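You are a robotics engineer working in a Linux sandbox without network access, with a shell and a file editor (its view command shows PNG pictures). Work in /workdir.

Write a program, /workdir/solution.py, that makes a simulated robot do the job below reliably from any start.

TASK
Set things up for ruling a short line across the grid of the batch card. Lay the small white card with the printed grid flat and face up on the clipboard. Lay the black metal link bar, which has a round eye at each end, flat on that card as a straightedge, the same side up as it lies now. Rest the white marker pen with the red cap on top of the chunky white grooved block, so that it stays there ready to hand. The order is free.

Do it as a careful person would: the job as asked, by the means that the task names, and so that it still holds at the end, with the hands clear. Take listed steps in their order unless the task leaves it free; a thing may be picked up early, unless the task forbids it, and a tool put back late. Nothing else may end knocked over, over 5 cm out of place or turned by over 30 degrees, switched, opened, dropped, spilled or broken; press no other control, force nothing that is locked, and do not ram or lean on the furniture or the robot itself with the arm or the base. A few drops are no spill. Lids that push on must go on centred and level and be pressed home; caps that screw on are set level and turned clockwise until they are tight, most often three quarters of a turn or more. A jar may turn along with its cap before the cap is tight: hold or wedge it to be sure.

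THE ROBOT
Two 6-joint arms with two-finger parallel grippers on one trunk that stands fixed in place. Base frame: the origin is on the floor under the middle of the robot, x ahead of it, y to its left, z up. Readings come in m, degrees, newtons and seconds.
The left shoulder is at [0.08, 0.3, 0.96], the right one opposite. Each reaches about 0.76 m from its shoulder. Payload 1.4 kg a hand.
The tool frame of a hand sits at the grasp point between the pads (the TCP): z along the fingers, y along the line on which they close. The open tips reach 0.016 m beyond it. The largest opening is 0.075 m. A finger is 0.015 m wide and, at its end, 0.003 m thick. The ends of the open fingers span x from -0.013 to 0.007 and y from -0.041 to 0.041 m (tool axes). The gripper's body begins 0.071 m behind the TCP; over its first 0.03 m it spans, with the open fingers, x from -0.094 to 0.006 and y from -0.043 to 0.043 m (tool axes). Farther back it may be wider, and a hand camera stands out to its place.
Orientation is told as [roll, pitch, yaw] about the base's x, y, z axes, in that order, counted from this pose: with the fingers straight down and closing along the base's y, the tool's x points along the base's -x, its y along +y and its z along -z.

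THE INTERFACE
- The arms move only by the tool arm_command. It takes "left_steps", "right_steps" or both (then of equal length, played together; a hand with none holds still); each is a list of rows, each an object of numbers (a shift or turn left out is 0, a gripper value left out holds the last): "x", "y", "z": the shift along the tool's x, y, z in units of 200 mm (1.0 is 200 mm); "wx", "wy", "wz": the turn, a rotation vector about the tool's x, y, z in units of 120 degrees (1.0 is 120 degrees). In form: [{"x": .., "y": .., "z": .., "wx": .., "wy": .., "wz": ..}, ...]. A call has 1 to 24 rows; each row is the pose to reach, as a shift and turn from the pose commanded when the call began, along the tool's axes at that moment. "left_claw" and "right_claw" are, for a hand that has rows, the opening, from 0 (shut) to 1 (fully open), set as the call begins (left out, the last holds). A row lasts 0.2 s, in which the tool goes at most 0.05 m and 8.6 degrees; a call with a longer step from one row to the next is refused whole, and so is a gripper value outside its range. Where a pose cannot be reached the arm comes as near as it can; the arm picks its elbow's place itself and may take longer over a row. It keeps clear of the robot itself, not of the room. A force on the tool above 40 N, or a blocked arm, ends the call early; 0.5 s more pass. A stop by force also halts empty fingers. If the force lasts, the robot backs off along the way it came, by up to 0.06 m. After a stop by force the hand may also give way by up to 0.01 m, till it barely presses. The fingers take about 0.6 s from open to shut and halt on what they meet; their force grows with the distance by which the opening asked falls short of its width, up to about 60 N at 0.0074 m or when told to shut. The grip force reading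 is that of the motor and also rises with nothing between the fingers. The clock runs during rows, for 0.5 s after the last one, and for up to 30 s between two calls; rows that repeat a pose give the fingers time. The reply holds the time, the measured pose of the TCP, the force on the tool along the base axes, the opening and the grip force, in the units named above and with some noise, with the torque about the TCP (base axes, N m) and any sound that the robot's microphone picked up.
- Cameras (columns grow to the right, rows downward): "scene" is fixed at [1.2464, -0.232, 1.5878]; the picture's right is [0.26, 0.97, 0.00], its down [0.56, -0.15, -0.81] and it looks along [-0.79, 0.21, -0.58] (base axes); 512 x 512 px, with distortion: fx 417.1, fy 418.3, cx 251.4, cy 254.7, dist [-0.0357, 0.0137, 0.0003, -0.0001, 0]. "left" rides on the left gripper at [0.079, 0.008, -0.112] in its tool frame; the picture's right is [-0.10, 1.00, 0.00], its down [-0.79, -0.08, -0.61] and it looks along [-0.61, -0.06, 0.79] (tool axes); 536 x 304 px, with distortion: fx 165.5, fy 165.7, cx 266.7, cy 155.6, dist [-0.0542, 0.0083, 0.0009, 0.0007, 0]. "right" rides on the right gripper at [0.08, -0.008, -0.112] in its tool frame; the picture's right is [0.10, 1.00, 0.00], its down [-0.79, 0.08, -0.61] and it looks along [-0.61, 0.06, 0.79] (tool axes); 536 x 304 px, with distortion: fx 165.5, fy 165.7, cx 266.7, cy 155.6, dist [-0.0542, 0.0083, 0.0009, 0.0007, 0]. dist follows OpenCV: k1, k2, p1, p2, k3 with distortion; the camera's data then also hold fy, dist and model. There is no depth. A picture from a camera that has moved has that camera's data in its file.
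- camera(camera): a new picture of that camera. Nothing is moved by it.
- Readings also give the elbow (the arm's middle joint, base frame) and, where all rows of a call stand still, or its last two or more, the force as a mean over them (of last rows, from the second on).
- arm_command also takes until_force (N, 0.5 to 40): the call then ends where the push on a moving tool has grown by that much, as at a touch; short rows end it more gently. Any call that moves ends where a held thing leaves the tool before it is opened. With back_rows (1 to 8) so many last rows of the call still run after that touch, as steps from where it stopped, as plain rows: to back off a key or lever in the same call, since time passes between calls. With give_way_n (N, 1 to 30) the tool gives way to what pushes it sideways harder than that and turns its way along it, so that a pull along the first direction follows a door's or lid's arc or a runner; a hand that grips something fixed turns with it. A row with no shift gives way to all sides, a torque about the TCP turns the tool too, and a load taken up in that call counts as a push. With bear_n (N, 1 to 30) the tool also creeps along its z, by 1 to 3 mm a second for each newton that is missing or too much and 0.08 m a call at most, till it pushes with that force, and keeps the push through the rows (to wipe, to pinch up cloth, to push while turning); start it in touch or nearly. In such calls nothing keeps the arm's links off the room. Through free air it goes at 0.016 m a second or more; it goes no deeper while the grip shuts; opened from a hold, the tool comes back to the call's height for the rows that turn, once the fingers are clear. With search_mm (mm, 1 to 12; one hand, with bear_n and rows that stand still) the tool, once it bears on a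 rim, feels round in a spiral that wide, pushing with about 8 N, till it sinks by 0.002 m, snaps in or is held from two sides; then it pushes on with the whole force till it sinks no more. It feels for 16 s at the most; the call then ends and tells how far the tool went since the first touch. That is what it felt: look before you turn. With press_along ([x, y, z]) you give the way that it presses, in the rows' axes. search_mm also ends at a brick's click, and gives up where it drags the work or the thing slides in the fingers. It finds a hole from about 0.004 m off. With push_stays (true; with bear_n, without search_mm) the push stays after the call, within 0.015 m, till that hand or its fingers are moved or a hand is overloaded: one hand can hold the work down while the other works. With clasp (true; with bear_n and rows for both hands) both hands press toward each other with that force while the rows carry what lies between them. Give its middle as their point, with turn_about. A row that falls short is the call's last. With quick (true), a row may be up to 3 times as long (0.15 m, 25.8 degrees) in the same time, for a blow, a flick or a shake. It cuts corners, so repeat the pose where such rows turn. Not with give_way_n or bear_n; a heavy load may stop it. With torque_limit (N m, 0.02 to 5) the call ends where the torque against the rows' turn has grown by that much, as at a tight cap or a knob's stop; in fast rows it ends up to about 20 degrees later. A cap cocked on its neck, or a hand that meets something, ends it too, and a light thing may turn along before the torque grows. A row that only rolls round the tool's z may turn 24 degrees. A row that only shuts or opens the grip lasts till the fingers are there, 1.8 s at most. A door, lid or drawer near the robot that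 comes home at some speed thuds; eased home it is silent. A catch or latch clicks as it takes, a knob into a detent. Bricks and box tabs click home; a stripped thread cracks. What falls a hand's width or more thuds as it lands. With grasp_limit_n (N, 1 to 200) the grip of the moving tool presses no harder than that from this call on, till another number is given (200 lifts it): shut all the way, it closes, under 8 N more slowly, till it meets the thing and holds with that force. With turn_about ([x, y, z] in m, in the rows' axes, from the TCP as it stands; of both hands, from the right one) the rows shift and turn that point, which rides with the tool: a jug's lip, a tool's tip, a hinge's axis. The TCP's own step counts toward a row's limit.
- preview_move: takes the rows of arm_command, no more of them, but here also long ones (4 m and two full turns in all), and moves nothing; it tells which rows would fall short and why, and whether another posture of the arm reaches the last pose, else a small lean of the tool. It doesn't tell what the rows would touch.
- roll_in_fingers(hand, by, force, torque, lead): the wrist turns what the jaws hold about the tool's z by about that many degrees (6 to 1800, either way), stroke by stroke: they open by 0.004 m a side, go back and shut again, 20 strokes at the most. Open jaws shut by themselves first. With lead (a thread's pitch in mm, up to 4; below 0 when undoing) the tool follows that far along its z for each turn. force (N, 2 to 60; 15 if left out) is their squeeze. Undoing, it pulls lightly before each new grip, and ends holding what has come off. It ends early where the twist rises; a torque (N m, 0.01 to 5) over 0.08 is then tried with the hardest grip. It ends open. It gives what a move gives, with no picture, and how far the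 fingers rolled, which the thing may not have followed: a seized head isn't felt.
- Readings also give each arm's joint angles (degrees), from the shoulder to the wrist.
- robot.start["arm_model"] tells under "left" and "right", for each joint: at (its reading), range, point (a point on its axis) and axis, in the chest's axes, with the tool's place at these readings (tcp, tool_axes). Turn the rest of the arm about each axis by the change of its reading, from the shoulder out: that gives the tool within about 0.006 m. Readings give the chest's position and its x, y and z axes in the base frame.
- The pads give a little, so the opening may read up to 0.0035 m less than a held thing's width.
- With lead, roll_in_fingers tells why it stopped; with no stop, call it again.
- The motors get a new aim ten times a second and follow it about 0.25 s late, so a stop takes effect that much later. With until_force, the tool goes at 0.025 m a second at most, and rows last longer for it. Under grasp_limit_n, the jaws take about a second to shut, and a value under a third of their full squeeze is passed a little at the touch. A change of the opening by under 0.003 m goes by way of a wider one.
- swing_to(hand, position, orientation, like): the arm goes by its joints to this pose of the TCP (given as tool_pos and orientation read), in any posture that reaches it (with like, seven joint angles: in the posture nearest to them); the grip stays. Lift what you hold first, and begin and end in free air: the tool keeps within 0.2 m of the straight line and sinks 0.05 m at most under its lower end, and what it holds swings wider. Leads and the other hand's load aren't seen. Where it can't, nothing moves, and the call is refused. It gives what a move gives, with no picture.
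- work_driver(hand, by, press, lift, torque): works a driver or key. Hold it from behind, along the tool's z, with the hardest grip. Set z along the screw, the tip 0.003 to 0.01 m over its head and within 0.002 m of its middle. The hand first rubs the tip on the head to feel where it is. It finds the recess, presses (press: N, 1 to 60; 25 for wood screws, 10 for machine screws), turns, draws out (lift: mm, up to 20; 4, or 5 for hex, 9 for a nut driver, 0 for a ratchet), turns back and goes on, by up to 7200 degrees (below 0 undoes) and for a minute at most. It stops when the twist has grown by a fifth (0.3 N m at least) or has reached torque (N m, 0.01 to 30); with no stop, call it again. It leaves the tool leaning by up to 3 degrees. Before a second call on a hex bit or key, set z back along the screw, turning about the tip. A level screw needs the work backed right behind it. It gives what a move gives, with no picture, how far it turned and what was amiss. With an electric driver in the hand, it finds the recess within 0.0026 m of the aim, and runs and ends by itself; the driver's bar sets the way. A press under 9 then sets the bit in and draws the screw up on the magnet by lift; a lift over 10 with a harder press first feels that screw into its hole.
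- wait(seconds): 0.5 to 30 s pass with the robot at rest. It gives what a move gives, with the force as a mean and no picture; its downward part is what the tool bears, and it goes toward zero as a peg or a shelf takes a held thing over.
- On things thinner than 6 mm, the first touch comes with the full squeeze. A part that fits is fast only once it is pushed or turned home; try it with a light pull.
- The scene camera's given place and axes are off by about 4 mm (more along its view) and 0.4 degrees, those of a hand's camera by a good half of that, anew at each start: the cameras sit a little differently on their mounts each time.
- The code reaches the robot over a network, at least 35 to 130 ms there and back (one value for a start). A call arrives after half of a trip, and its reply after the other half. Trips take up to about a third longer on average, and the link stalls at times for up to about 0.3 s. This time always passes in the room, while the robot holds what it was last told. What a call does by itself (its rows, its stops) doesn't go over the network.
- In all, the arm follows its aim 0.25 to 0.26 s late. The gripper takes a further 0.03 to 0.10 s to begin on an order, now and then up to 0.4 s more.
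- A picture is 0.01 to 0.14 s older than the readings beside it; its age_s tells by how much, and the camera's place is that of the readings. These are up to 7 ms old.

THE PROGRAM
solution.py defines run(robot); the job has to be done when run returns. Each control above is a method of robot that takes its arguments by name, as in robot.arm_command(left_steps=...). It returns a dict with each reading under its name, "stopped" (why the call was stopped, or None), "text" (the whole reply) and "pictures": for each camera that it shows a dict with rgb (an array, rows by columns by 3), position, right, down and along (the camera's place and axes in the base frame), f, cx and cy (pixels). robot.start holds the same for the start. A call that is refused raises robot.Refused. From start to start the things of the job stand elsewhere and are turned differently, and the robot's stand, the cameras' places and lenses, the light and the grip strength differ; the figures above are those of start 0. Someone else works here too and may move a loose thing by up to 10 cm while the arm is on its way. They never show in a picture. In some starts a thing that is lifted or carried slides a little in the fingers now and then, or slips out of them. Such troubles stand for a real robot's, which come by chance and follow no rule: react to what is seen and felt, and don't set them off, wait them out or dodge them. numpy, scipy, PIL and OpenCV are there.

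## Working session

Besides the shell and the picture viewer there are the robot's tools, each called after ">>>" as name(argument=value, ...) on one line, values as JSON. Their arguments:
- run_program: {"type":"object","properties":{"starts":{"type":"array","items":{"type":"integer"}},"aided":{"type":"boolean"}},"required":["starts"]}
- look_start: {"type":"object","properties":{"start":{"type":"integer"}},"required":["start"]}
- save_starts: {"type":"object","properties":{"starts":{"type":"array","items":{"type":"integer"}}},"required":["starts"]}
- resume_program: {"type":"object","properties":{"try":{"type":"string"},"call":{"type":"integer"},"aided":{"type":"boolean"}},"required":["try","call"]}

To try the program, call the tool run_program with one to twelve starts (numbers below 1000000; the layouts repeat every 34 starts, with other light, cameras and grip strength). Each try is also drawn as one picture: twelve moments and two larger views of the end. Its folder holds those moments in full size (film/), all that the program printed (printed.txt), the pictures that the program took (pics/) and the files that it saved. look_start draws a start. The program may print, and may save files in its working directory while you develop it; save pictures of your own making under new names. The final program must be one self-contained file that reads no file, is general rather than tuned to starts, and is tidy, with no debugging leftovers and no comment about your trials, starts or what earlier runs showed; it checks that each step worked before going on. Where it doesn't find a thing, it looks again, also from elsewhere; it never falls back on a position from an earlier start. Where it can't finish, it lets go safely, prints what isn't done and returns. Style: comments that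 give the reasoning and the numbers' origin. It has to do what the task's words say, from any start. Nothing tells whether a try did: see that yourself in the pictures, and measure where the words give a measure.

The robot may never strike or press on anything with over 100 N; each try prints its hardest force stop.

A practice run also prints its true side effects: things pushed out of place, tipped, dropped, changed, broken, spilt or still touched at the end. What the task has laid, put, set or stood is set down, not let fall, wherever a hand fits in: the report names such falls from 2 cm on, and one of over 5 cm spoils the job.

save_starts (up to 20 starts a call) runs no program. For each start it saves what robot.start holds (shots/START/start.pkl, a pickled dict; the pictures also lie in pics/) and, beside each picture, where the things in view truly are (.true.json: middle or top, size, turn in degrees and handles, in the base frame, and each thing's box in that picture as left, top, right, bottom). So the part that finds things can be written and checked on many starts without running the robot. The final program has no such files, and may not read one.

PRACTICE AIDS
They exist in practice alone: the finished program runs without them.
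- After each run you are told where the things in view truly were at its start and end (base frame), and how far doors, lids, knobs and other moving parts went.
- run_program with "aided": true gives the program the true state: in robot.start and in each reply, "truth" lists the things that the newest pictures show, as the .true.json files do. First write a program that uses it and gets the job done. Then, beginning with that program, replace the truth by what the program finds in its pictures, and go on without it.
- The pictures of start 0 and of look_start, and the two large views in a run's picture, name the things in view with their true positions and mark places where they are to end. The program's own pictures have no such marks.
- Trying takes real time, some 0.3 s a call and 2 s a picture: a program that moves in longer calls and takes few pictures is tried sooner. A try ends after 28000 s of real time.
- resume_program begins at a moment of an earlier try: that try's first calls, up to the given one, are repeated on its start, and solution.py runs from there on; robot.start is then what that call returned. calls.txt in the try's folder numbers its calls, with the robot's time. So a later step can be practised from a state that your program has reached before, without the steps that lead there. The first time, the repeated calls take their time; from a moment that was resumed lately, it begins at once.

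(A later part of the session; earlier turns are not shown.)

```bash
cd /workdir && cat src/c_*.py src/d_*.py
```

```text
# ------------------------------------------------------------------------------------------
# Pictures
# ------------------------------------------------------------------------------------------


class View:
    """One picture. Poses given to its methods are in the camera's frame (right, down, along)."""

    def __init__(self, picture):
        self.lens = [float(picture[key]) for key in ("f", "fy", "cx", "cy")]
        self.distortion = [float(value) for value in picture["dist"][:4]]
        self.told = np.eye(4)                    # the camera's pose as the robot reports it
        self.told[:3] = np.transpose([picture[key] for key in ("right", "down", "along", "position")])
        self.pose = self.told                    # and as World has corrected it
        rgb = cv2.GaussianBlur(np.float32(picture["rgb"]), (0, 0), 0.6)
        red, green, blue = cv2.split(rgb)
        # Ratios make all three layers the same in sun and shade. Blue is left out of the
        # lightness, so that the bench's blue rim is dark against its top.
        light = np.log((red + green) / 2 + 15)
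        redness = np.clip((red - np.maximum(green, blue)) / (red + 25), 0, 1)
        ink = np.minimum(cv2.morphologyEx(light, cv2.MORPH_BLACKHAT, np.ones((11, 11))), 0.7)
        self.layers = [light, redness, ink]
        self.soft_layers = [cv2.GaussianBlur(layer, (0, 0), 1.2) for layer in self.layers]
        self.slopes = cv2.merge([cv2.Sobel(layer, -1, *order) / 8
                                 for layer in (light, redness) for order in ((1, 0), (0, 1))])
        self.soft_slopes = 2 * cv2.GaussianBlur(self.slopes, (0, 0), 2.5)
        self.clear = np.zeros(light.shape, np.float32)       # 1 where nothing known is in the way
        self.clear[3:-3, 3:-3] = 1

    def pixels(self, points):
        (fx, fy, cx, cy), (k1, k2, p1, p2) = self.lens, self.distortion
        depth = np.maximum(points[..., 2], 1e-3)
        x, y = points[..., 0] / depth, points[..., 1] / depth
        r2 = np.minimum(x * x + y * y, 5)        # beyond the picture's corners the model fails
        gain = 1 + r2 * (k1 + k2 * r2) + 2 * (p1 * y + p2 * x)
        return np.stack([fx * (x * gain + p2 * r2) + cx, fy * (y * gain + p1 * r2) + cy], -1).clip(-3e3, 3e3)

    @staticmethod
    def sample(image, pixels):
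        spots = np.float32(pixels).reshape(-1, pixels.shape[-2], 2)
        return cv2.remap(image, spots, None, cv2.INTER_LINEAR).reshape(pixels.shape[:-1] + image.shape[2:])

    def without(self, points, clear):
        """A mask, less what a convex body covers."""
        points = points[points[:, 2] > 0.4 * norm(points[:, :2], axis=1)]
        if not len(points):
            return clear
        hull = cv2.convexHull(np.int32(self.pixels(points)))
        return cv2.polylines(cv2.fillConvexPoly(clear.copy(), hull, 0), [hull], True, 0, 4)

    def outline(self, edges, poses):
        """Where the edge points are seen, and their outward normals in the picture."""
        poses = np.float32(poses)
        points, up = apply(poses, edges[:, :3]), poses[..., None, :3, 2]
        normals = np.cross(points, edges[:, 3:6] @ np.swapaxes(poses[..., :3, :3], -1, -2))
        normals /= norm(normals, axis=-1, keepdims=True) + 1e-9
        points += normals * edges[:, 6:7] + up * edges[:, 7:8] * np.sign((normals * up).sum(-1, keepdims=True))
        return self.pixels(points), normals[..., :2] / (norm(normals[..., :2], axis=-1, keepdims=True) + 1e-9)

    def inward_slope(self, edges, pixels, normals, soft=False):
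        """The rise of each edge's layer per pixel toward the inside, and the square of its whole slope."""
        slopes = self.sample(self.soft_slopes if soft else self.slopes, pixels)
        across, down = (np.where(edges[:, 9] == RED, slopes[..., 2 + i], slopes[..., i]) for i in (0, 1))
        return -across * normals[..., 0] - down * normals[..., 1], across * across + down * down + 1e-9

    def edge_strength(self, edges, pixels, normals, soft=False):
        """0 to 1 for each point: is there an edge of the right kind and direction?"""
        inward, whole = self.inward_slope(edges, pixels, normals, soft)
        inward = np.where(edges[:, 8] == 0, abs(inward), np.maximum(inward * edges[:, 8], 0))
        # 3 % a pixel is about twice the grain; the power halves the score at 24 degrees off.
        return inward / (inward + 0.03) * np.square(np.square(inward * inward / whole))

    def score(self, shape, poses, clear, stage):
        """How well a shape fits at each pose, up to 1. Stage 0 tests only the broad contrasts,
        stage 1 everything in the softened picture, stage 2 everything in the sharp one.
        What is hidden counts as a poor fit, but not as evidence against."""
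        hidden, poses, terms = 0.25, np.float32(poses), []
        for layer, high, low, full, ratio, broad in shape.contrasts:
            if broad or stage:
                means, scatter, shown = [], 0, 1
                for points in (high, low):
                    pixels = self.pixels(apply(poses, points))
                    seen = self.sample(clear, pixels) * shape.past_knob(points, poses)
                    values = self.sample((self.layers if stage == 2 else self.soft_layers)[layer], pixels)
                    shares = seen / (seen.sum(-1, keepdims=True) + 1e-6)
                    means.append((values * shares).sum(-1))
                    scatter += np.sqrt((np.square(values - means[-1][:, None]) * shares).sum(-1))
                    shown = np.minimum(shown, 2.5 * seen.mean(-1))
                # In clutter the points of one set differ as much as the two sets do.
                term = np.tanh(1.5 * (means[0] - ratio * means[1]) / np.hypot(full, (0.6, 1, 1.3)[stage] * scatter))
                terms.append(shown * term + (1 - shown) * hidden)
        # A geometric mean, so that one failed test outweighs several passed by chance.
        contrast = np.exp(np.log(np.maximum(terms, 0) + 0.1 + 0.07 * np.minimum(terms, 0)).mean(0)) - 0.1
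        if not stage:
            return contrast
        pixels, normals = self.outline(shape.edges, poses)
        seen = self.sample(clear, pixels)
        edges = self.edge_strength(shape.edges, pixels, normals, stage == 1) * seen + (1 - seen) * hidden
        counted = shape.past_knob(shape.edges[:, :3], poses)
        return shape.edge_share * (edges * counted).sum(-1) / counted.sum(-1) + (1 - shape.edge_share) * contrast

    def search(self, shape, pose_at, low, high, clear):
        """The best (score, pose in the base frame) among pose_at(*shifts, angle) with arguments
        from low to high. The peaks of a 6 mm grid are climbed in ever finer steps."""
        to_camera = inverse(self.pose)
        mm = np.array([0.001] * (len(low) - 1) + [np.degrees(0.0013 / shape.radius)])

        def rate(spots, stage):
            flat = spots.reshape(-1, len(mm))
            parts = [self.score(shape, to_camera @ pose_at(*flat[i:i + 4000].T), clear, stage)
                     for i in range(0, len(flat), 4000)]
            return np.concatenate(parts).reshape(spots.shape[:-1])

        axes = [np.linspace(a, b, round((b - a) / step) + 1) for a, b, step in zip(low, high, 6 * mm)]
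        spots = np.stack(np.meshgrid(*axes), -1)
        few = spots[..., 0].size < 2000          # then the costly test can be afforded at once
        scores = rate(spots, int(few))
        peaks = few | (scores == maximum_filter(scores, 3, mode="nearest"))
        spots, scores = spots[peaks], scores[peaks]
        steps = grid(*np.outer(mm, [0, -1, 1]))
        rounds = ([(20, 3, 1), (10, 2, 1), (8, 1.5, 2)] if few else
                  [(300, 3, 0), (60, 3, 1), (30, 3, 1), (15, 2, 1), (15, 1.5, 2)])
        for keep, step, stage in rounds + [(6, 1.5, 2), (4, 1, 2), (3, 1, 2), (2, 0.5, 2)]:
            spots = spots[np.argsort(-scores)[:keep]]
            if keep in (30, 15):                 # most shapes fit nearly as well end for end
                spots = np.vstack([spots, spots[:3] + np.append(0 * mm[1:], 180)])
            trials = spots[:, None] + steps * step
            rated = rate(trials, stage)
            spots, scores = trials[np.arange(len(trials)), rated.argmax(1)], rated.max(1)
        return scores.max(), pose_at(*spots[scores.argmax(), :, None])[0]


# ------------------------------------------------------------------------------------------
# Where everything is
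# ------------------------------------------------------------------------------------------

BENCH_TOP = 0.9
PAPER_TOP, BLOCK_TOP = 0.904, 0.958
HALF_SIZE = {"clipboard": (0.114, 0.16), "block": (0.109, 0.04), "card": (0.0635, 0.038),
             "link": (0.0595, 0.016), "marker": (0.0675, 0.01)}
HEIGHT = {"link": 0.026, "marker": 0.018}
# Scores just above those that other things reach by chance. An unlikely find needs more, as does
# a tipped link, which is no more than a dark bar; where a thing is well known to be, less will do.
GOOD_FIT = {"bench": 0.41, "clipboard": 0.57, "block": 0.64, "card": 0.59, "link": 0.64, "marker": 0.65}
DOUBT, FULL_TRUST = 0.07, 0.15
# Parts that hide a thing or look like it, as boxes in their landmark's frame.
PARTS = {"block": ("block", (-0.107, -0.038, 0.012), (0.107, 0.038, 0.058)),
         "clip": ("clipboard", (-0.048, 0.122, 0.006), (0.048, 0.152, 0.018)),
         "link": ("link", (-0.058, -0.012, 0.002), (0.058, 0.012, 0.016)),
         "marker": ("marker", (-0.067, -0.011, 0), (0.067, 0.011, 0.009)),
         "sensor": ("bench", (0.169, -0.765, 0.005), (0.209, -0.725, 0.02)),
         "tag": ("bench", (-0.045, -0.585, -0.01), (0.012, -0.426, 0)),
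         "rim": ("bench", (0, -0.3, -0.039), (0, 0, -0.008)),
         "coil": ("bench", (0.28, -0.7, 0), (0.6, -0.25, 0))}
IGNORED = {"block": [], "clipboard": ["block"], "card": ["block", "link", "clip", "tag", "sensor", "coil"],
           "link": ["block", "clip", "sensor", "rim", "coil"], "marker": ["block", "tag"]}
# The stretches of the bench, from its left end, that are searched one by one, and the one in
# which each thing is kept.
STRETCHES = [(-0.16, 0.006), (-0.3, -0.14), (-0.6, -0.28), (-0.86, -0.58)]
USUAL_STRETCH = {"link": 0, "marker": 0, "block": 1, "clipboard": 2, "card": 3}
# What belongs to the bench, as boxes measured from its front left corner.
FURNITURE = [((0, -1.6, -0.04), (0.8, 0, 0)),                    # the top
             ((0.06, 0.084, -0.04), (0.8, 0.8, 0)),              # the next bench
             ((-0.02, 0.088, -0.9), (0.11, 0.16, 1.0)),          # the post with its pipe and hook
             ((-0.05, -0.585, -0.045), (0.018, -0.426, 0)),      # the red tag
             ((0.045, -1.2, 0), (0.4, -0.84, 0.2)),              # the clamping fixture
             ((0.16, -0.85, 0.1), (0.24, -0.81, 0.17)),          # its swing stop
             ((0.167, -0.767, 0), (0.211, -0.723, 0.022)),       # the sensor box
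             ((0.28, -0.7, 0), (0.8, -0.2, 0.04))]               # the coil of cable
# What else a thing may lie on, as boxes in their landmark's frame, the lower ones first.
CLIP = (-0.052, 0.115, 0), (0.052, 0.16, 0.017)
SOLIDS = [("clipboard", (-0.114, -0.16, 0), (0.114, 0.16, 0.004)),
          ("clipboard", *CLIP),
          ("block", (-0.109, -0.04, 0), (0.109, 0.04, 0.058)),
          ("block", (-0.041, -0.003, 0), (0.041, 0.04, 0.065)),
          ("block", (-0.019, 0.008, 0), (0.019, 0.04, 0.071))]
NO_LOAD = np.zeros((0, 3))


def body(name):
    """Points all over the box that holds the link or the marker."""
    x, y = HALF_SIZE[name]
    return grid(np.linspace(-x, x, 7), [-y, y], [0, HEIGHT[name]])


def finger_corners(width):
    """The two fingers, in tool axes: pyramids with flat inner faces, as the hand cameras show."""
    finger = np.array([(0.007, 0, 0.016), (0.007, 0.003, 0.016), (-0.01, 0, 0.01), (-0.07, 0, -0.06),
                       (0.009, 0, -0.062), (0.009, 0.022, -0.062), (-0.02, 0.022, -0.08)])
    return [(finger + (0, width / 2, 0)) * (1, side, 1) for side in (-1, 1)]


# What else of a hand is in the picture, for its own camera and for the scene camera.
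PALM = [(x, side * y, z) for side in (-1, 1)
        for x, y, z in ((0.008, 0.046, -0.058), (-0.02, 0.06, -0.085), (-0.05, 0.06, -0.12))]
WHOLE_HAND = np.vstack([grid([-0.094, 0.006], [-0.045, 0.045], [-0.06, -0.24]), grid(0.09, [-0.03, 0.03], -0.112)])


class World:
    """A Kalman filter over the three large things and the errors of cameras and arms.

    The hands are several degrees from where they are read, which would be centimetres on the
    bench. So each picture is first fitted to the edges of bench, clipboard and block. An arm's
    error is modelled as joint offsets, large in the wrist, that leave the TCP's place nearly right
    in the home posture; a shift of the camera on its mount; and a remainder (play, sag) that holds
    only near the posture in which it was seen."""

    SIZE = 51
    SLOTS = {"bench": slice(0, 3), "clipboard": slice(3, 6), "block": slice(6, 9),
             "scene": slice(9, 15), "left": slice(15, 33), "right": slice(33, SIZE)}
    JOINTS, SHIFT, MOUNT, REST = slice(0, 6), slice(6, 9), slice(9, 12), slice(12, 18)
    REMAINDER = np.array([0.0025] * 3 + [0.4] * 3)
    FIRST_SIGHT = np.array([0.008, 0.008, 1.0])

    def __init__(self, robot):
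        self.robot = robot
        self.state = np.zeros(self.SIZE)
        arm = [0.5] * 3 + [2.8] * 3 + [0.002] * 3 + [0.0025] * 3 + list(self.REMAINDER)    # the robot's stated errors
        self.spread = np.diag(np.square([0.0] * 9 + [0.005] * 3 + [0.4] * 3 + arm * 2))
        self.mounts = {hand: inverse(read_pose(robot.start, hand)) @ View(robot.start["pictures"][hand]).told
                       for hand in ARM_FOOT}
        self.reply = robot.start                 # the newest readings
        self.last_look = {}                      # hand: its read pose at its last picture
        self.things = {}                         # name: pose, as last seen
        self.loads = dict.fromkeys(ARM_FOOT, NO_LOAD)    # points of what each hand holds, in tool axes
        self.forms = {name: name for name in HALF_SIZE}  # which of SHAPES each thing shows
        self.handled = set()                     # the things that the fingers have been at
        self.trust = {}                          # name: by how much a fit at that pose may fall short
        self.near_misses = []                    # (shortfall, pose) of the fits that were not good enough
        self.lane_votes = 0.0
        self.random = np.random.default_rng(0)

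    def nearness(self, hand, reading):
        """How much of the remainder still holds: it fades over 15 cm or 50 degrees."""
        change = difference(reading, self.last_look.get(hand, reading))
        return np.exp(-norm(change[..., :3], axis=-1) / 0.15 - norm(change[..., 3:], axis=-1) / 50)[..., None]

    def error(self, hand, reading, state):
        """What has to be added to a read pose to get the true one."""
        own, angles = state[..., self.SLOTS[hand]], joints(hand, reading)[0]
        error, at_home = (difference(tool_pose(hand, posture + own[..., self.JOINTS]), tool_pose(hand, posture))
                          for posture in (angles, HOME))
        error[..., :3] += own[..., self.SHIFT] - at_home[..., :3]
        return error + own[..., self.REST] * self.nearness(hand, reading)

    def true_pose(self, hand, reading):
        return moved(reading, self.error(hand, reading, self.state))

    def reading_for(self, hand, pose):
        return moved(pose, self.error(hand, pose, -self.state))

    def landmark_pose(self, name, state):
        x, y, yaw = np.moveaxis(state[..., self.SLOTS[name]], -1, 0)
        return lying(x, y, BENCH_TOP, yaw)

    def note(self, name, pose, trust=FULL_TRUST):
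        """Record a thing; a landmark starts afresh in the filter."""
        self.things[name], self.trust[name] = pose, min(trust, FULL_TRUST)
        if name in self.SLOTS:
            slot = self.SLOTS[name]
            self.state[slot] = *place(pose)[:2], yaw_of(pose)
            self.spread[slot, :] = self.spread[:, slot] = 0
            self.spread[slot, slot] = np.diag(self.FIRST_SIGHT**2)

    def look(self, camera):
        """A new picture with its corrected pose."""
        if camera != "scene":                    # the hand sways for a second after a move
            self.reply = self.robot.wait(seconds=1.0)
        view, slot = View(self.robot.camera(camera=camera)["pictures"][camera]), self.SLOTS[camera]
        if camera == "scene":
            def camera_pose(state):
                return moved(view.told, state[..., slot])

            for hand in ARM_FOOT:
                tool = self.true_pose(hand, read_pose(self.reply, hand))
                if place(tool)[2] > BENCH_TOP:
                    self.mask_hand(view, hand, inverse(view.told) @ tool, WHOLE_HAND)
        else:
            mount = self.mounts[camera]
            reading = view.told @ inverse(mount)
            self.mask_hand(view, camera, inverse(mount), PALM)
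            keep, noise = np.ones(self.SIZE), np.zeros(self.SIZE)
            keep[slot][self.REST] = 0.9 * self.nearness(camera, reading)
            noise[slot][self.REST] = self.REMAINDER * np.sqrt(1 - keep[slot][self.REST]**2)
            noise[3:9] = [0.0004, 0.0004, 0.1] * 2                   # loose things may creep
            self.state *= keep
            self.spread = self.spread * np.outer(keep, keep) + np.diag(noise**2)
            self.last_look[camera] = reading

            def camera_pose(state):
                tool = moved(reading, self.error(camera, reading, state))
                return tool @ shift(*np.moveaxis(state[..., slot][..., self.MOUNT], -1, 0)) @ mount
        view.fit = 0.0  #DBG
        if "bench" in self.things:
            self.register(view, camera_pose)
        view.pose = camera_pose(self.state)
        if "block" in self.things:
            self.check_block_side(view)
        return view

    def mask_hand(self, view, hand, tool, housing):
        for part in finger_corners(self.reply[hand + "_width"]) + [housing, self.loads[hand]]:
            view.clear = view.without(apply(tool, part), view.clear)

    def check_block_side(self, view):
        """The block looks much the same end for end, so all pictures vote on where its lane is."""
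        both = self.things["block"] @ turn("z", [0, 180])
        self.lane_votes += view.score(SHAPES["block"], inverse(view.pose) @ both, view.clear, 2) @ (1, -1)
        if self.lane_votes < 0:
            self.state[self.SLOTS["block"]][2] += 180
            self.things["block"], self.lane_votes = both[1], -self.lane_votes

    def unhidden(self, view, camera_pose, parts=("block",)):
        """The clear part of a picture, less where these parts of the landmarks are."""
        clear = view.clear
        for name, low, high in (PARTS[part] for part in parts):
            if name in self.things:
                box = grid(*np.linspace(low, high, 5).T)
                clear = view.without(apply(inverse(camera_pose) @ self.things[name], box), clear)
        return clear

    def register(self, view, camera_pose):
        """Update the filter from the landmarks' edges, if a large enough share of them fits."""
        names = [name for name in self.SLOTS if name in self.things]
        edges = np.vstack([SHAPES[name].edges for name in names])
        on_block = np.concatenate([[name == "block"] * len(SHAPES[name].edges) for name in names])

        def outline(state):
            to_camera = inverse(camera_pose(state))
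            parts = [view.outline(SHAPES[name].edges, to_camera @ self.landmark_pose(name, state)) for name in names]
            return [np.concatenate(part, -2) for part in zip(*parts)]

        def slopes(state, normals):
            nudges = np.diag(np.sqrt(np.diag(self.spread)) * 0.1 + 1e-9)
            pixels = outline(np.vstack([state, state + nudges]))[0]
            return ((pixels[1:] - pixels[0]) * normals).sum(-1).T / np.diag(nudges)

        def settle(state):
            """Pull the outline onto the nearest fitting edges, with a shrinking catch range."""
            for step, catch in enumerate((8, 5, 4, 3, 2.5, 2)):
                pixels, normals = outline(state)
                if step % 3 == 0:
                    slope, past_block = slopes(state, normals), self.unhidden(view, camera_pose(state))
                offsets = np.arange(-catch - 0.5, catch + 0.6, 0.5)
                probes = pixels + offsets[:, None, None] * normals
                seen = worth * np.where(on_block, view.sample(view.clear, pixels), view.sample(past_block, pixels))
                strength = view.edge_strength(edges, probes, normals) * view.sample(view.clear, probes)
                steepness = abs(view.inward_slope(edges, probes, normals)[0])
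                strength *= steepness == maximum_filter(steepness, (3, 1))
                strength = strength[1:-1] * np.exp(-(offsets[1:-1, None] / catch)**2)
                gaps, found = offsets[1 + strength.argmax(0)], strength.max(0) * seen
                wanted = gaps + slope @ (state - self.state)
                for _ in range(2):
                    # Neighbouring points share their errors, so each counts as 1.4 pixels of noise.
                    weights = 0.5 * found / (1 + (gaps / (0.4 * catch))**2)**2
                    spread = np.linalg.solve(np.eye(self.SIZE) + self.spread @ (slope.T * weights) @ slope, self.spread)
                    change = spread @ (slope.T * weights) @ wanted
                    gaps = wanted - slope @ change
                state = self.state + change
            surprise = change @ (slope.T * weights) @ gaps           # squared, in standard deviations
            return found.sum() - 0.2 * seen.sum() - surprise / 4, found.sum() / (seen.sum() + 5), state, spread

        # Distant points crowd into few pixels and tell less.
        gaps = norm(np.diff(outline(self.state)[0], axis=0), axis=1)
        worth = np.minimum(np.minimum(np.r_[gaps, 6], np.r_[6, gaps]) / 6, 1)
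        guesses = self.random.multivariate_normal(self.state, self.spread, 2500, check_valid="ignore")
        pixels, normals = outline(guesses)
        merit = ((view.edge_strength(edges, pixels, normals, True) - 0.2) * view.sample(view.clear, pixels)) @ worth
        starts = [self.state, *guesses[np.argsort(-merit)[:9]]]
        _, fit, state, spread = max(map(settle, starts), key=lambda result: result[0])
        if fit > 0.35:                           # chance matches reach about 0.25
            self.state, self.spread = state, (spread + spread.T) / 2
            self.things.update({name: self.landmark_pose(name, state) for name in names})
        view.fit = fit  #DBG

    def obstacles(self, but=()):
        """Boxes (pose, low corner, high corner) that the hands keep clear of, the bench's top first."""
        bench = self.things["bench"]
        boxes = [(bench, low, high) for low, high in FURNITURE]
        for name, top in HEIGHT.items():
            if name in self.things and name not in but:
                x, y = HALF_SIZE[name]
                boxes.append((self.things[name], (-x, -y, 0), (x, y, top)))
        return boxes + [(self.things[name], low, high) for name, low, high in SOLIDS[1:]
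                        if name in self.things and name not in but]

    def local(self, name, points):
        """Points of the base frame in a thing's own."""
        return apply(inverse(self.things[name]), points)

    def surface(self, points):
        """The height of whatever is uppermost at these points."""
        height = np.full(points.shape[:-1], BENCH_TOP)
        for name, low, high in SOLIDS:
            x, y, _ = np.moveaxis(self.local(name, points), -1, 0)
            height[(x > low[0]) & (x < high[0]) & (y > low[1]) & (y < high[1])] = BENCH_TOP + high[2]
        return height

    def resting(self, name, x, y, yaw):
        """The poses in which a thing comes to rest there: on those two points under its middle
        line, one in each half, that hold its middle highest."""
        if name in self.SLOTS:
            return lying(x, y, BENCH_TOP, yaw)
        along = np.array([0.2, 0.55, 0.9]) * HALF_SIZE[name][0]
        back, front = (self.surface(apply(lying(x, y, 0, yaw), grid(end * along, 0, 0))) for end in (-1, 1))
        slopes = ((front[:, None] - back[..., None]) / (along + along[:, None])).reshape(len(x), -1)
        heights = np.tile(front, 3) - slopes * np.tile(along, 3)
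        best = range(len(x)), heights.argmax(1)
        return lying(x, y, heights[best], yaw) @ turn("y", -np.degrees(np.arctan(slopes[best])))

    def inset(self, pose):
        """How far a pose lies inside the bench's front and left edges."""
        x, y, _ = place(inverse(self.things["bench"]) @ pose)
        return min(x, -y)

    def lies_low(self, name):
        """On the bench or the clipboard, not on the block or the clip."""
        return place(self.things[name])[2] < PAPER_TOP + 0.003

    def regions(self, name, within):
        """Where to seek a thing, as (middle, half size, parts to ignore, allowance), the likeliest first.
        Where it is expected, part of it will do; where it has no business, it has to show clearly."""
        corner, pose = place(self.things["bench"])[:2], self.things.get(name)
        if self.trust.get(name):
            hiding = [part for part in IGNORED[name] if part in ("block", "link") and self.lies_low(name)]
            yield place(pose)[:2], 0.012, hiding, self.trust[name]
        if pose is not None:
            yield place(pose)[:2], within or 0.13, IGNORED[name], 0.0
        if name in self.handled:
            yield place(self.things["block"])[:2], (0.1, 0.05), [], 0.0
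            yield place(self.things["clipboard"] @ shift(y=0.15))[:2], (0.07, 0.04), ["block"], 0.0
        if pose is None or within is None:
            for index in np.argsort(abs(np.arange(len(STRETCHES)) - USUAL_STRETCH[name])):
                right, left = STRETCHES[index]
                yield (corner + (0.16, (left + right) / 2), (0.16, (left - right) / 2), IGNORED[name],
                       0.0 if index == USUAL_STRETCH[name] else -0.08)

    def spot(self, view, name, within=0.13, any_form=False, doubt=0.0):
        """Seek a thing in a picture, up to so far from where it is believed to be (None: all over
        the bench), and record it. False if it isn't seen. doubt raises the bar for a new place."""
        corner, pose = place(self.things["bench"])[:2], self.things.get(name)
        # Only the robot's own handling can have tipped a thing over.
        forms = [form for form in SHAPES if form.startswith(name) and any_form and name in self.handled]
        best, found = -np.inf, None
        self.tried = []  #DBG
        for middle, half, ignored, allowance in self.regions(name, within):
            expected = allowance > 0
            yaws = yaw_of(pose) + np.array([-7, 7]) if expected else (0, 355)
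            low, high = np.c_[np.clip([middle - half, middle + half], corner - (0, 0.9), corner + (0.36, 0)), yaws]
            for form in forms if forms and not expected else [self.forms[name]]:
                tipped = form != name            # then the clip or the marker's shadow would pass for it
                clear = self.unhidden(view, view.pose, ignored + tipped * ["clip", "marker"])
                score, candidate = view.search(SHAPES[form], partial(self.resting, name), low, high, clear)
                self.tried.append((score, candidate, form))  #DBG
                surplus = score - GOOD_FIT[name] - DOUBT * tipped
                merit = surplus + 0.03 * expected                # in a close call the expected place wins
                shortfall = doubt * (not expected) - allowance - surplus
                if self.inset(candidate) < 0:
                    continue
                if shortfall > 0:
                    self.near_misses.append((shortfall, candidate))
                elif merit > best:
                    best, found = merit, (surplus, candidate, form)
                    self.last_score = self.tried[-1]  #DBG
            if best > 0.1 and (found[2] == name or not expected):
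                break
        self.last_score = self.last_score if found else max(self.tried + [(0, pose, name)], key=lambda t: t[0])  #DBG
        if found is None:
            return False
        surplus, candidate, self.forms[name] = found
        if name == "block" and pose is not None:                 # which end is which is left to the vote
            candidate = candidate @ turn("z", 180 * round(yaw_of(inverse(pose) @ candidate) / 180))
        unmoved = pose is not None and apart(candidate, pose) < (0.008 if name in self.SLOTS else 0.02)
        trust = max(surplus, 0) + unmoved * self.trust.get(name, 0)
        # The filter knows a landmark better than one picture does, unless it has clearly been moved.
        if name in self.SLOTS and (unmoved or surplus < 0):
            self.trust[name] = min(max(trust, self.trust[name]), FULL_TRUST)
            return unmoved
        self.note(name, candidate, trust)
        return True
```

```bash
cd /workdir && cat src/e_*.py src/g_*.py
```

```text
# ------------------------------------------------------------------------------------------
# Moving an arm
# ------------------------------------------------------------------------------------------

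FULL_OPENING = 0.075
STEADY_REACH = 0.02                  # with less reach to spare the arm begins to wobble


def finger_points(width):
    """Points along the fingers' outer edges, in tool axes."""
    return np.vstack([np.linspace(finger[1], finger[base], 6)
                      for finger in finger_corners(width) for base in (3, 5)])


# The rest of the hand as balls (x, y, z, radius) in tool axes: body, camera, wrist.
HAND_BALLS = np.vstack([grid([-0.004, -0.044, -0.084], [-0.038, 0, 0.038], [-0.08, -0.1], 0.01),
                        grid(0.079, [-0.016, 0.016], -0.112, 0.02),
                        grid(-0.044, 0, [-0.13, -0.17, -0.21], 0.042)])


def clearance(poses, points, boxes, radii=0.0):
    """For each pose, the least distance from the points that ride with it to the boxes."""
    least = np.full(poses.shape[:-2], np.inf)
    for pose, low, high in boxes:
        local = apply(np.float32(inverse(pose) @ poses), np.float32(points))
        outside = np.maximum(np.float32(low) - local, local - np.float32(high))
        distance = norm(np.maximum(outside, 0), axis=-1) + np.minimum(outside.max(-1), 0)
        least = np.minimum(least, (distance - radii).min(-1))
    return least


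def fine_way(poses):
    """The straight lines from each pose to the next, in steps of 3 mm or 2 degrees."""
    way = [poses[0]]
    for start, end in zip(poses, poses[1:]):
        count = int(apart(end, start) / 0.003) + 1
        way.extend(moved(start, np.outer(np.arange(1, count + 1) / count, difference(end, start))))
    return np.array(way)


class Arm:
    """Takes true poses, and turns them into commands for the soft, slightly miscalibrated arm."""

    def __init__(self, world, hand):
        self.world, self.hand = world, hand
        self.command = self.reading              # rows count from the last commanded pose
        self.calibrated = False
        self.least_width = 0.0                   # fingers that close further have lost their load

    @property
    def reading(self):
        return read_pose(self.world.reply, self.hand)

    @property
    def pose(self):
        return self.world.true_pose(self.hand, self.reading)

    @property
    def width(self):
        return self.world.reply[self.hand + "_width"]

    @property
    def holding(self):
        return len(self.world.loads[self.hand]) > 0

    def reach(self, poses):
        """Reach to spare at these poses in m, below 0 if they cannot be reached, be it by the arm
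        as it is or as its controller takes it to be. A degree from a joint's limit counts as 2 mm."""
        angles, spare = joints(self.hand, np.stack([poses, self.world.reading_for(self.hand, poses)]))
        return np.minimum(spare, (JOINT_LIMITS - abs(angles)).min(-1) / 500).min(0)

    def raised(self, pose, by):
        """The pose lifted, and drawn in or tilted forward as far as elbow and wrist need up there."""
        inward, tilt = grid(np.arange(0, 0.16, 0.002), np.arange(0, 31, 2)).T
        ahead, left, up = turn("z", heading_to(self.hand, place(pose)))[:3, :3].T
        poses = moved(pose, np.hstack([by * up - np.outer(inward, ahead), -np.outer(tilt, left)]))
        angles, spare = joints(self.hand, np.stack([poses, self.world.reading_for(self.hand, poses)]))
        spare = np.minimum(spare, (JOINT_LIMITS[3] - angles[..., 3]) / 250).min(0)
        return poses[np.argmax(np.minimum(spare, min(0.006 + by / 5, STEADY_REACH)) - inward / 50 - tilt / 5000)]

    def play(self, commands, opening=None, **options):
        """Send commanded poses as rows, 24 to a call. False if a call was cut short."""
        if opening is not None:
            options[self.hand + "_claw"] = float(np.clip(opening / FULL_OPENING, 0, 1))
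        # A row beyond a joint's range would end the call.
        angles = joints(self.hand, np.array(commands))[0]
        commands = tool_pose(self.hand, angles.clip(1 - JOINT_LIMITS, JOINT_LIMITS - 1))
        for part in np.split(commands, range(24, len(commands), 24)):
            rows = difference(inverse(self.command) @ part, np.eye(4)) / np.repeat([0.2, 120], 3)
            options[self.hand + "_steps"] = [dict(zip(("x", "y", "z", "wx", "wy", "wz"), row)) for row in rows.tolist()]
            reply = self.world.reply = self.world.robot.arm_command(**options)
            if self.holding and (self.width < self.least_width or "left the tool" in reply["text"]):
                self.world.loads[self.hand] = NO_LOAD
            if reply["stopped"] or "out of reach" in reply["text"]:
                # The reply tells where a stop leaves the command: at the tool, or beside it on the way.
                way = fine_way([self.command, *part])
                at_tool = "the measured one" in reply["text"]
                self.command = self.reading if at_tool else way[apart(way, self.reading).argmin()]
                return False
            self.command = part[-1]
        return True

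    def follow(self, commands, step, **options):
        """Through these commanded poses at up to step metres a row, starting and ending gently."""
        way = fine_way([self.command, *commands])
        changes, angles = difference(way[1:], way[:-1]), joints(self.hand, way)[0]
        # Near full stretch a few mm are many degrees at the elbow, and what the joints are off
        # from their readings changes fast. The hand strays by centimetres if that is hurried.
        offsets = joints(self.hand, self.world.true_pose(self.hand, way))[0] - angles
        needs = [norm(changes[:, :3], axis=1) / step, norm(changes[:, 3:], axis=1) / min(8.0, 500 * step),
                 abs(np.diff(angles[:, 2])) / 8, abs(np.diff(offsets, axis=0)).max(1) / 0.8]
        rows = np.cumsum(np.max(needs, 0) + 1e-9)
        count = int(rows[-1]) + 1
        speeds = np.convolve(np.ones(count), np.ones(min(count, 5)))         # the arm sways once in five rows
        reached = np.interp(np.cumsum(speeds) / speeds.sum() * rows[-1], np.r_[0, rows], np.arange(len(way)))
        index = np.minimum(reached.astype(int), len(changes) - 1)
        return self.play(moved(way[index], changes[index] * (reached - index)[:, None]), **options)

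    def move(self, *poses, step=0.03, **options):
        """Through these poses on straight lines; friction leaves the hand up to a centimetre off."""
        return self.follow(self.world.reading_for(self.hand, np.array(poses)), step, **options)

    def nudge(self, *poses, step=0.01, **options):
        """Like move, but keeps the lead that the command has over the hand, so it ends closer."""
        lead = np.clip(difference(self.command, self.reading), *np.outer([-1, 1], np.repeat([0.025, 7], 3)))
        return self.follow(moved(self.world.reading_for(self.hand, np.array(poses)), lead), step, **options)

    def settle(self, pose, height_within=0.008):
        """Close in on a pose. Friction leaves a dead band of 8 mm in height but of only 2 mm
        across, so the height is left alone unless it matters."""
        for _ in range(4):
            miss = difference(pose, self.pose)
            miss[2] *= abs(miss[2]) > height_within
            miss[3:] *= norm(miss[3:]) > 1.5
            if norm(miss) < 0.002:
                break
            self.nudge(moved(self.pose, miss))

    def grip(self, opening, **options):
        self.world.loads[self.hand] = NO_LOAD
        return self.play([self.command] * 4, opening, **options)

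    def take(self, load, widths, force):
        """Shut the fingers. They hold the load if they come to rest between these two widths."""
        if self.grip(0, grasp_limit_n=force) and widths[0] < self.width < widths[1]:
            self.world.loads[self.hand], self.least_width = load, widths[0]
        return self.holding

    def travel(self, goal, but=(), **options):
        """Up, across and down, everywhere as low as leaves 2.5 cm of room, as one carries what may
        be dropped. The way across is straight in the joints, so all of it can be reached."""
        world, boxes = self.world, self.world.obstacles(but)
        points = np.vstack([finger_points(self.width), finger_points(options.get("opening", self.width)),
                            world.loads[self.hand]])
        heights = BENCH_TOP + np.arange(0.04, 0.18, 0.015)
        ends = np.array([[self.raised(pose, max(0, height - place(pose)[2])) for height in heights]
                         for pose in (self.pose, goal)])
        angles = joints(self.hand, world.reading_for(self.hand, ends))[0]
        ways = world.true_pose(self.hand, tool_pose(self.hand, np.linspace(*angles, 24)))     # one for each height
        room = np.minimum(clearance(ways, points, boxes), clearance(ways, HAND_BALLS[:, :3], boxes, HAND_BALLS[:, 3]))
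        needed = heights[np.argmax(np.minimum(room, 0.025) - heights / 100, 1)]
        # Ramps at 45 degrees lead up to and down from each obstacle, with a step to spare.
        along = np.r_[0, np.cumsum(apart(ways[1:, 0], ways[:-1, 0]))]
        ramps = (maximum_filter(needed, 3) - abs(along - along[:, None])).max(1)
        levels = np.interp(ramps, heights, range(len(heights)))
        below, above = (ways[range(len(ways)), rounded(levels).astype(int)] for rounded in (np.floor, np.ceil))
        return self.move(*moved(below, difference(above, below) * (levels % 1)[:, None]), goal, step=0.04, **options)

    def touch_down(self, pose, deepest=0.04):
        """Lower the hand to this pose and on, till the command is past the dead band and the hand
        sinks no more. At 0.5 N a mm that presses with about 3 N, less than the force readings
        could show. Returns how far above the pose the hand came to rest."""
        lead = difference(self.command, self.reading) * (1, 1, 0, 0, 0, 0)
        self.follow([moved(self.world.reading_for(self.hand, pose), lead)], 0.008)
        for _ in range(9):
            before = self.pose
            if difference(pose, before)[2] > deepest:
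                break
            miss = np.clip(difference(pose, before), -0.003, 0.003)
            self.follow([shift(miss[0] / 2, miss[1] / 2, -0.005) @ self.command], 0.01)
            if difference(before, self.pose)[2] < 0.0015 and difference(self.reading, self.command)[2] > 0.012:
                break
        return difference(self.pose, pose)[2]

    def ease_off(self):
        """Take the push off whatever the hand rests on, without moving it."""
        self.follow([self.reading], 0.01)


# ------------------------------------------------------------------------------------------
# Link and marker. They lie near the end of the left arm's reach, where the hand has to be
# tilted forward and can turn but little, so the grip is chosen to suit both ends of the way.
# ------------------------------------------------------------------------------------------

# Where a thing can be held: (place along it, width there, greatest skew of the fingers, cost).
# Near its centre of mass is best. The link's round eyes can be gripped askew, to draw it nearer.
EYE_HOLDS = [(-0.0485, 0.022, 30, 12), (0.043, 0.032, 45, 12)]
SHANK_HOLDS = [(-0.004, 0.0187, 0, 1.5), (-0.018, 0.0173, 0, 4)]
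EDGE_HOLDS = [(x, 0.014, 0, cost) for x, _, _, cost in SHANK_HOLDS + EYE_HOLDS[:1]]
HOLDS = {"link": [(0.006, 0.02, 0, 0)] + SHANK_HOLDS + EYE_HOLDS, "link, bush down": SHANK_HOLDS + EYE_HOLDS,
         "link, bush left": EDGE_HOLDS, "link, bush right": EDGE_HOLDS,
         "marker": [(x / 1000, 0.018, 0, (x / 22)**2) for x in (-52, -40, -25, -12, 0, 8, 33, 43, 54)]}
# A link that lies wrong is let go rolled by so many degrees, past its balance (about 32 degrees
# on edge, 40 upside down), so that it tips a quarter turn toward the right side up.
TIPPING = {"link, bush left": [50], "link, bush right": [-50], "link, bush down": [-56, 56]}
CENTRE_OF_MASS = 0.008                           # toward the big eye or the cap
BUSH = (0.031, -0.012, 0), (0.055, 0.012, 0.026)         # it sits loose in the link, so it is not pressed on
MIDDLE_HEIGHT = {"link": 0.007, "marker": 0.009}
EASY_LEAN = {"link": 8, "marker": 14}            # a round barrel minds a sideways lean less
SUPPORT = {"card": "clipboard", "link": "card", "marker": "block"}
CHEAP_ENOUGH, HOPELESS = 9, 200


def grips(name, form):
    """Tool poses in the thing's frame with the lower fingertip on the bench; widths; costs."""
    along, width, cost, skew, end, tilt, lean = np.vstack([
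        grid(x, width, cost, np.arange(-skew, skew + 1, 15), [0, 180], np.arange(-15, 52, 3), np.arange(-45, 46, 5))
        for x, width, skew, cost in HOLDS[form]]).T
    leaned = lying(along, 0, MIDDLE_HEIGHT[name], end + skew) @ turn("x", lean)
    poses = leaned @ pointing(0, tilt) @ shift(0, 0, -0.007)
    tips = apply(poses, [(0.007, 0, 0.016), (-0.005, 0, 0.016)])
    lowest = tips[..., 2].min(1) - abs(poses[:, 2, 1]) * (width / 2 + 0.003)
    poses[:, :3, 3] -= leaned[:, :3, 2] * (lowest / leaned[:, 2, 2])[:, None]
    if name == "link":                           # the upper finger has to meet the lower half of its flank
        cost += lack(MIDDLE_HEIGHT[name], width * abs(poses[:, 2, 1]), 0.0005)
    return poses, width, cost + (lean / EASY_LEAN[name])**2 + (skew / 30)**2 + ((tilt - 28) / 35)**2


def awkwardness(arm, poses, widths, but):
    """A cost for hand poses that are nearly out of reach or close to something."""
    reach, room = arm.reach(poses), np.full(poses.shape[:-2], -1.0)
    widths = np.broadcast_to(widths, room.shape)
    for width in np.unique(widths):
        chosen = (widths == width) & (reach > 0.001)
        room[chosen] = hand_room(arm.world, poses[chosen], width, but)
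    # The hand's place is known to about 4 mm, so less room than that is a likely touch.
    return lack(reach, STEADY_REACH, 0.008) + lack(room, 0.012, 0.004) + lack(room, 0.004, 0.0012)


def final_places(world, name):
    """Poses in which the thing may end, and their costs."""
    if world.forms[name] in TIPPING:             # round the card there is room for the hand to lean
        x, skew, roll = grid([-0.02, 0, 0.02], np.arange(0, 360, 15), TIPPING[world.forms[name]]).T
        return (world.things["card"] @ lying(x, 0, 0.009, skew) @ turn("x", roll),
                (wrap(skew, 180) / 60)**2 + (x / 0.02)**2)
    if name == "link":                           # along the card; up to 24 degrees off it still lies wholly on it
        x, skew, end = grid([-0.006, 0, 0.006], np.arange(-42, 43, 6), [0, 180]).T
        return world.things["card"] @ lying(x, 0, CARD_THICKNESS, skew + end), (skew / 12)**2 + (x / 0.004)**2
    x, end = grid(np.arange(-0.04, 0.041, 0.01), [0, 180]).T         # along the block's low lane
    return world.things["block"] @ lying(x, -0.02, BLOCK_TOP - BENCH_TOP, end), (x / 0.035)**2


def handy_places(world, name):
    """Free places on the bench at which the thing can be gripped anew, and their costs."""
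    x, y, skew, end = grid(np.arange(0.075, 0.24, 0.03), np.arange(-0.13, -0.04, 0.02), range(-60, 61, 20), [0, 180]).T
    poses = world.things["bench"] @ lying(x, y, 0, skew + end)
    outline = grid(np.linspace(-1, 1, 9), [-1, 1], 0) * (*HALF_SIZE[name], 0)
    room = clearance(poses, outline, world.obstacles([name])[1:])
    cost = (lack(0.62, place(poses)[:, 0], 0.02) + ((y + 0.07) / 0.03)**2 + lack(room, 0.04, 0.01)
            + norm(place(poses - world.things[name]), axis=1) / 0.1)
    keep = np.flatnonzero(room > 0.008)
    keep = keep[np.argsort(cost[keep])[:84]]     # the six best spots, in all their turns
    return poses[keep], cost[keep] + (skew[keep] / 12)**2


def rated_places(arm, name, places, poses, widths):
    """The places, and the cost of laying the thing there with each of these grips."""
    goals, costs = places(arm.world, name)
    but = [name, SUPPORT[name]] if places is final_places else [name]
    return goals, (costs + awkwardness(arm, goals[:, None] @ poses, widths + 0.01, but).T).T


def plan_move(arm, name, places):
    """The cheapest (cost, grip, width) that takes the thing from where it lies to one of the places."""
    poses, widths, costs = grips(name, arm.world.forms[name])
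    costs = costs + awkwardness(arm, arm.world.things[name] @ poses, widths + 0.018, [name])
    keep = np.argsort(costs)[:500]
    poses, widths = poses[keep], widths[keep]
    costs = costs[keep] + rated_places(arm, name, places, poses, widths)[1].min(0, initial=1e9)
    return costs.min(), poses[costs.argmin()], widths[costs.argmin()]


def plan_drag(arm, name):
    """A (press, shift) with which a fingertip draws the thing to where it is much easier to
    grip, or None. This takes less reach than a grip, and hardly any room beside the thing."""
    world, thing = arm.world, arm.world.things[name]
    poses, widths, costs = grips(name, world.forms[name])
    poses, widths, costs = (values[costs < 25] for values in (poses, widths, costs))
    orientations = pointing(heading_to(arm.hand, place(thing)) + PRESSES[:, 0], *PRESSES[:, 1:].T)
    flat = world.forms[name] == "link"

    def grip_cost(pose):
        return (costs + awkwardness(arm, pose @ poses, widths + 0.018, [name])).min()

    least, best = min(grip_cost(thing) - 6, HOPELESS), None
    for lever, course, length in grid([0.005, 0.053], range(75, 286, 15), [0.04, 0.09]):
        # Drawn so far from its centre of mass, a rod with a sliding radius of 4 cm trails like a cart.
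        along, askew = CENTRE_OF_MASS - lever, np.radians(wrap(yaw_of(thing) - course - 180))
        ahead, gone = turn("z", course)[:3, 0], np.linspace(0, length, 6)
        swing = 2 * np.arctan(np.tan(askew / 2) * np.exp(-gone * lever / (lever**2 + 0.04**2))) - askew
        stroke = shift(*np.outer(ahead, gone))
        track = stroke @ thing @ shift(along) @ turn("z", np.degrees(swing)) @ shift(-along)
        free = clearance(track[2:], body(name), world.obstacles([name])[1:]).min() > 0
        # The finger presses on a flat top, a little behind the middle line since it creeps ahead.
        # What has no flat top can only be pushed broadside on, from behind its ridge.
        if not (world.inset(track[-1]) > 0.04 and free and (flat or abs(np.sin(askew)) > 0.7)):
            continue
        presses = with_tip_at(place(thing @ shift(along, 0, 0.014)) - ahead * (0.005 if flat else 0.009), orientations)
        cost = awkwardness(arm, stroke[:, None] @ presses, 0, [name]).max(0) + abs(PRESSES).sum(1) / 100
        cost += grip_cost(track[-1]) + flat * lack(clearance(presses, finger_points(0), [(thing, *BUSH)]), 0.01, 0.001)
        if cost.min() < least:
            least, best = cost.min(), (presses[cost.argmin()], stroke[-1])
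            print("  drag", along, course, length, round(least, 1), PRESSES[cost.argmin()], place(track[-1]) * 1000, yaw_of(track[-1]).round())  #DBG
    return best
```

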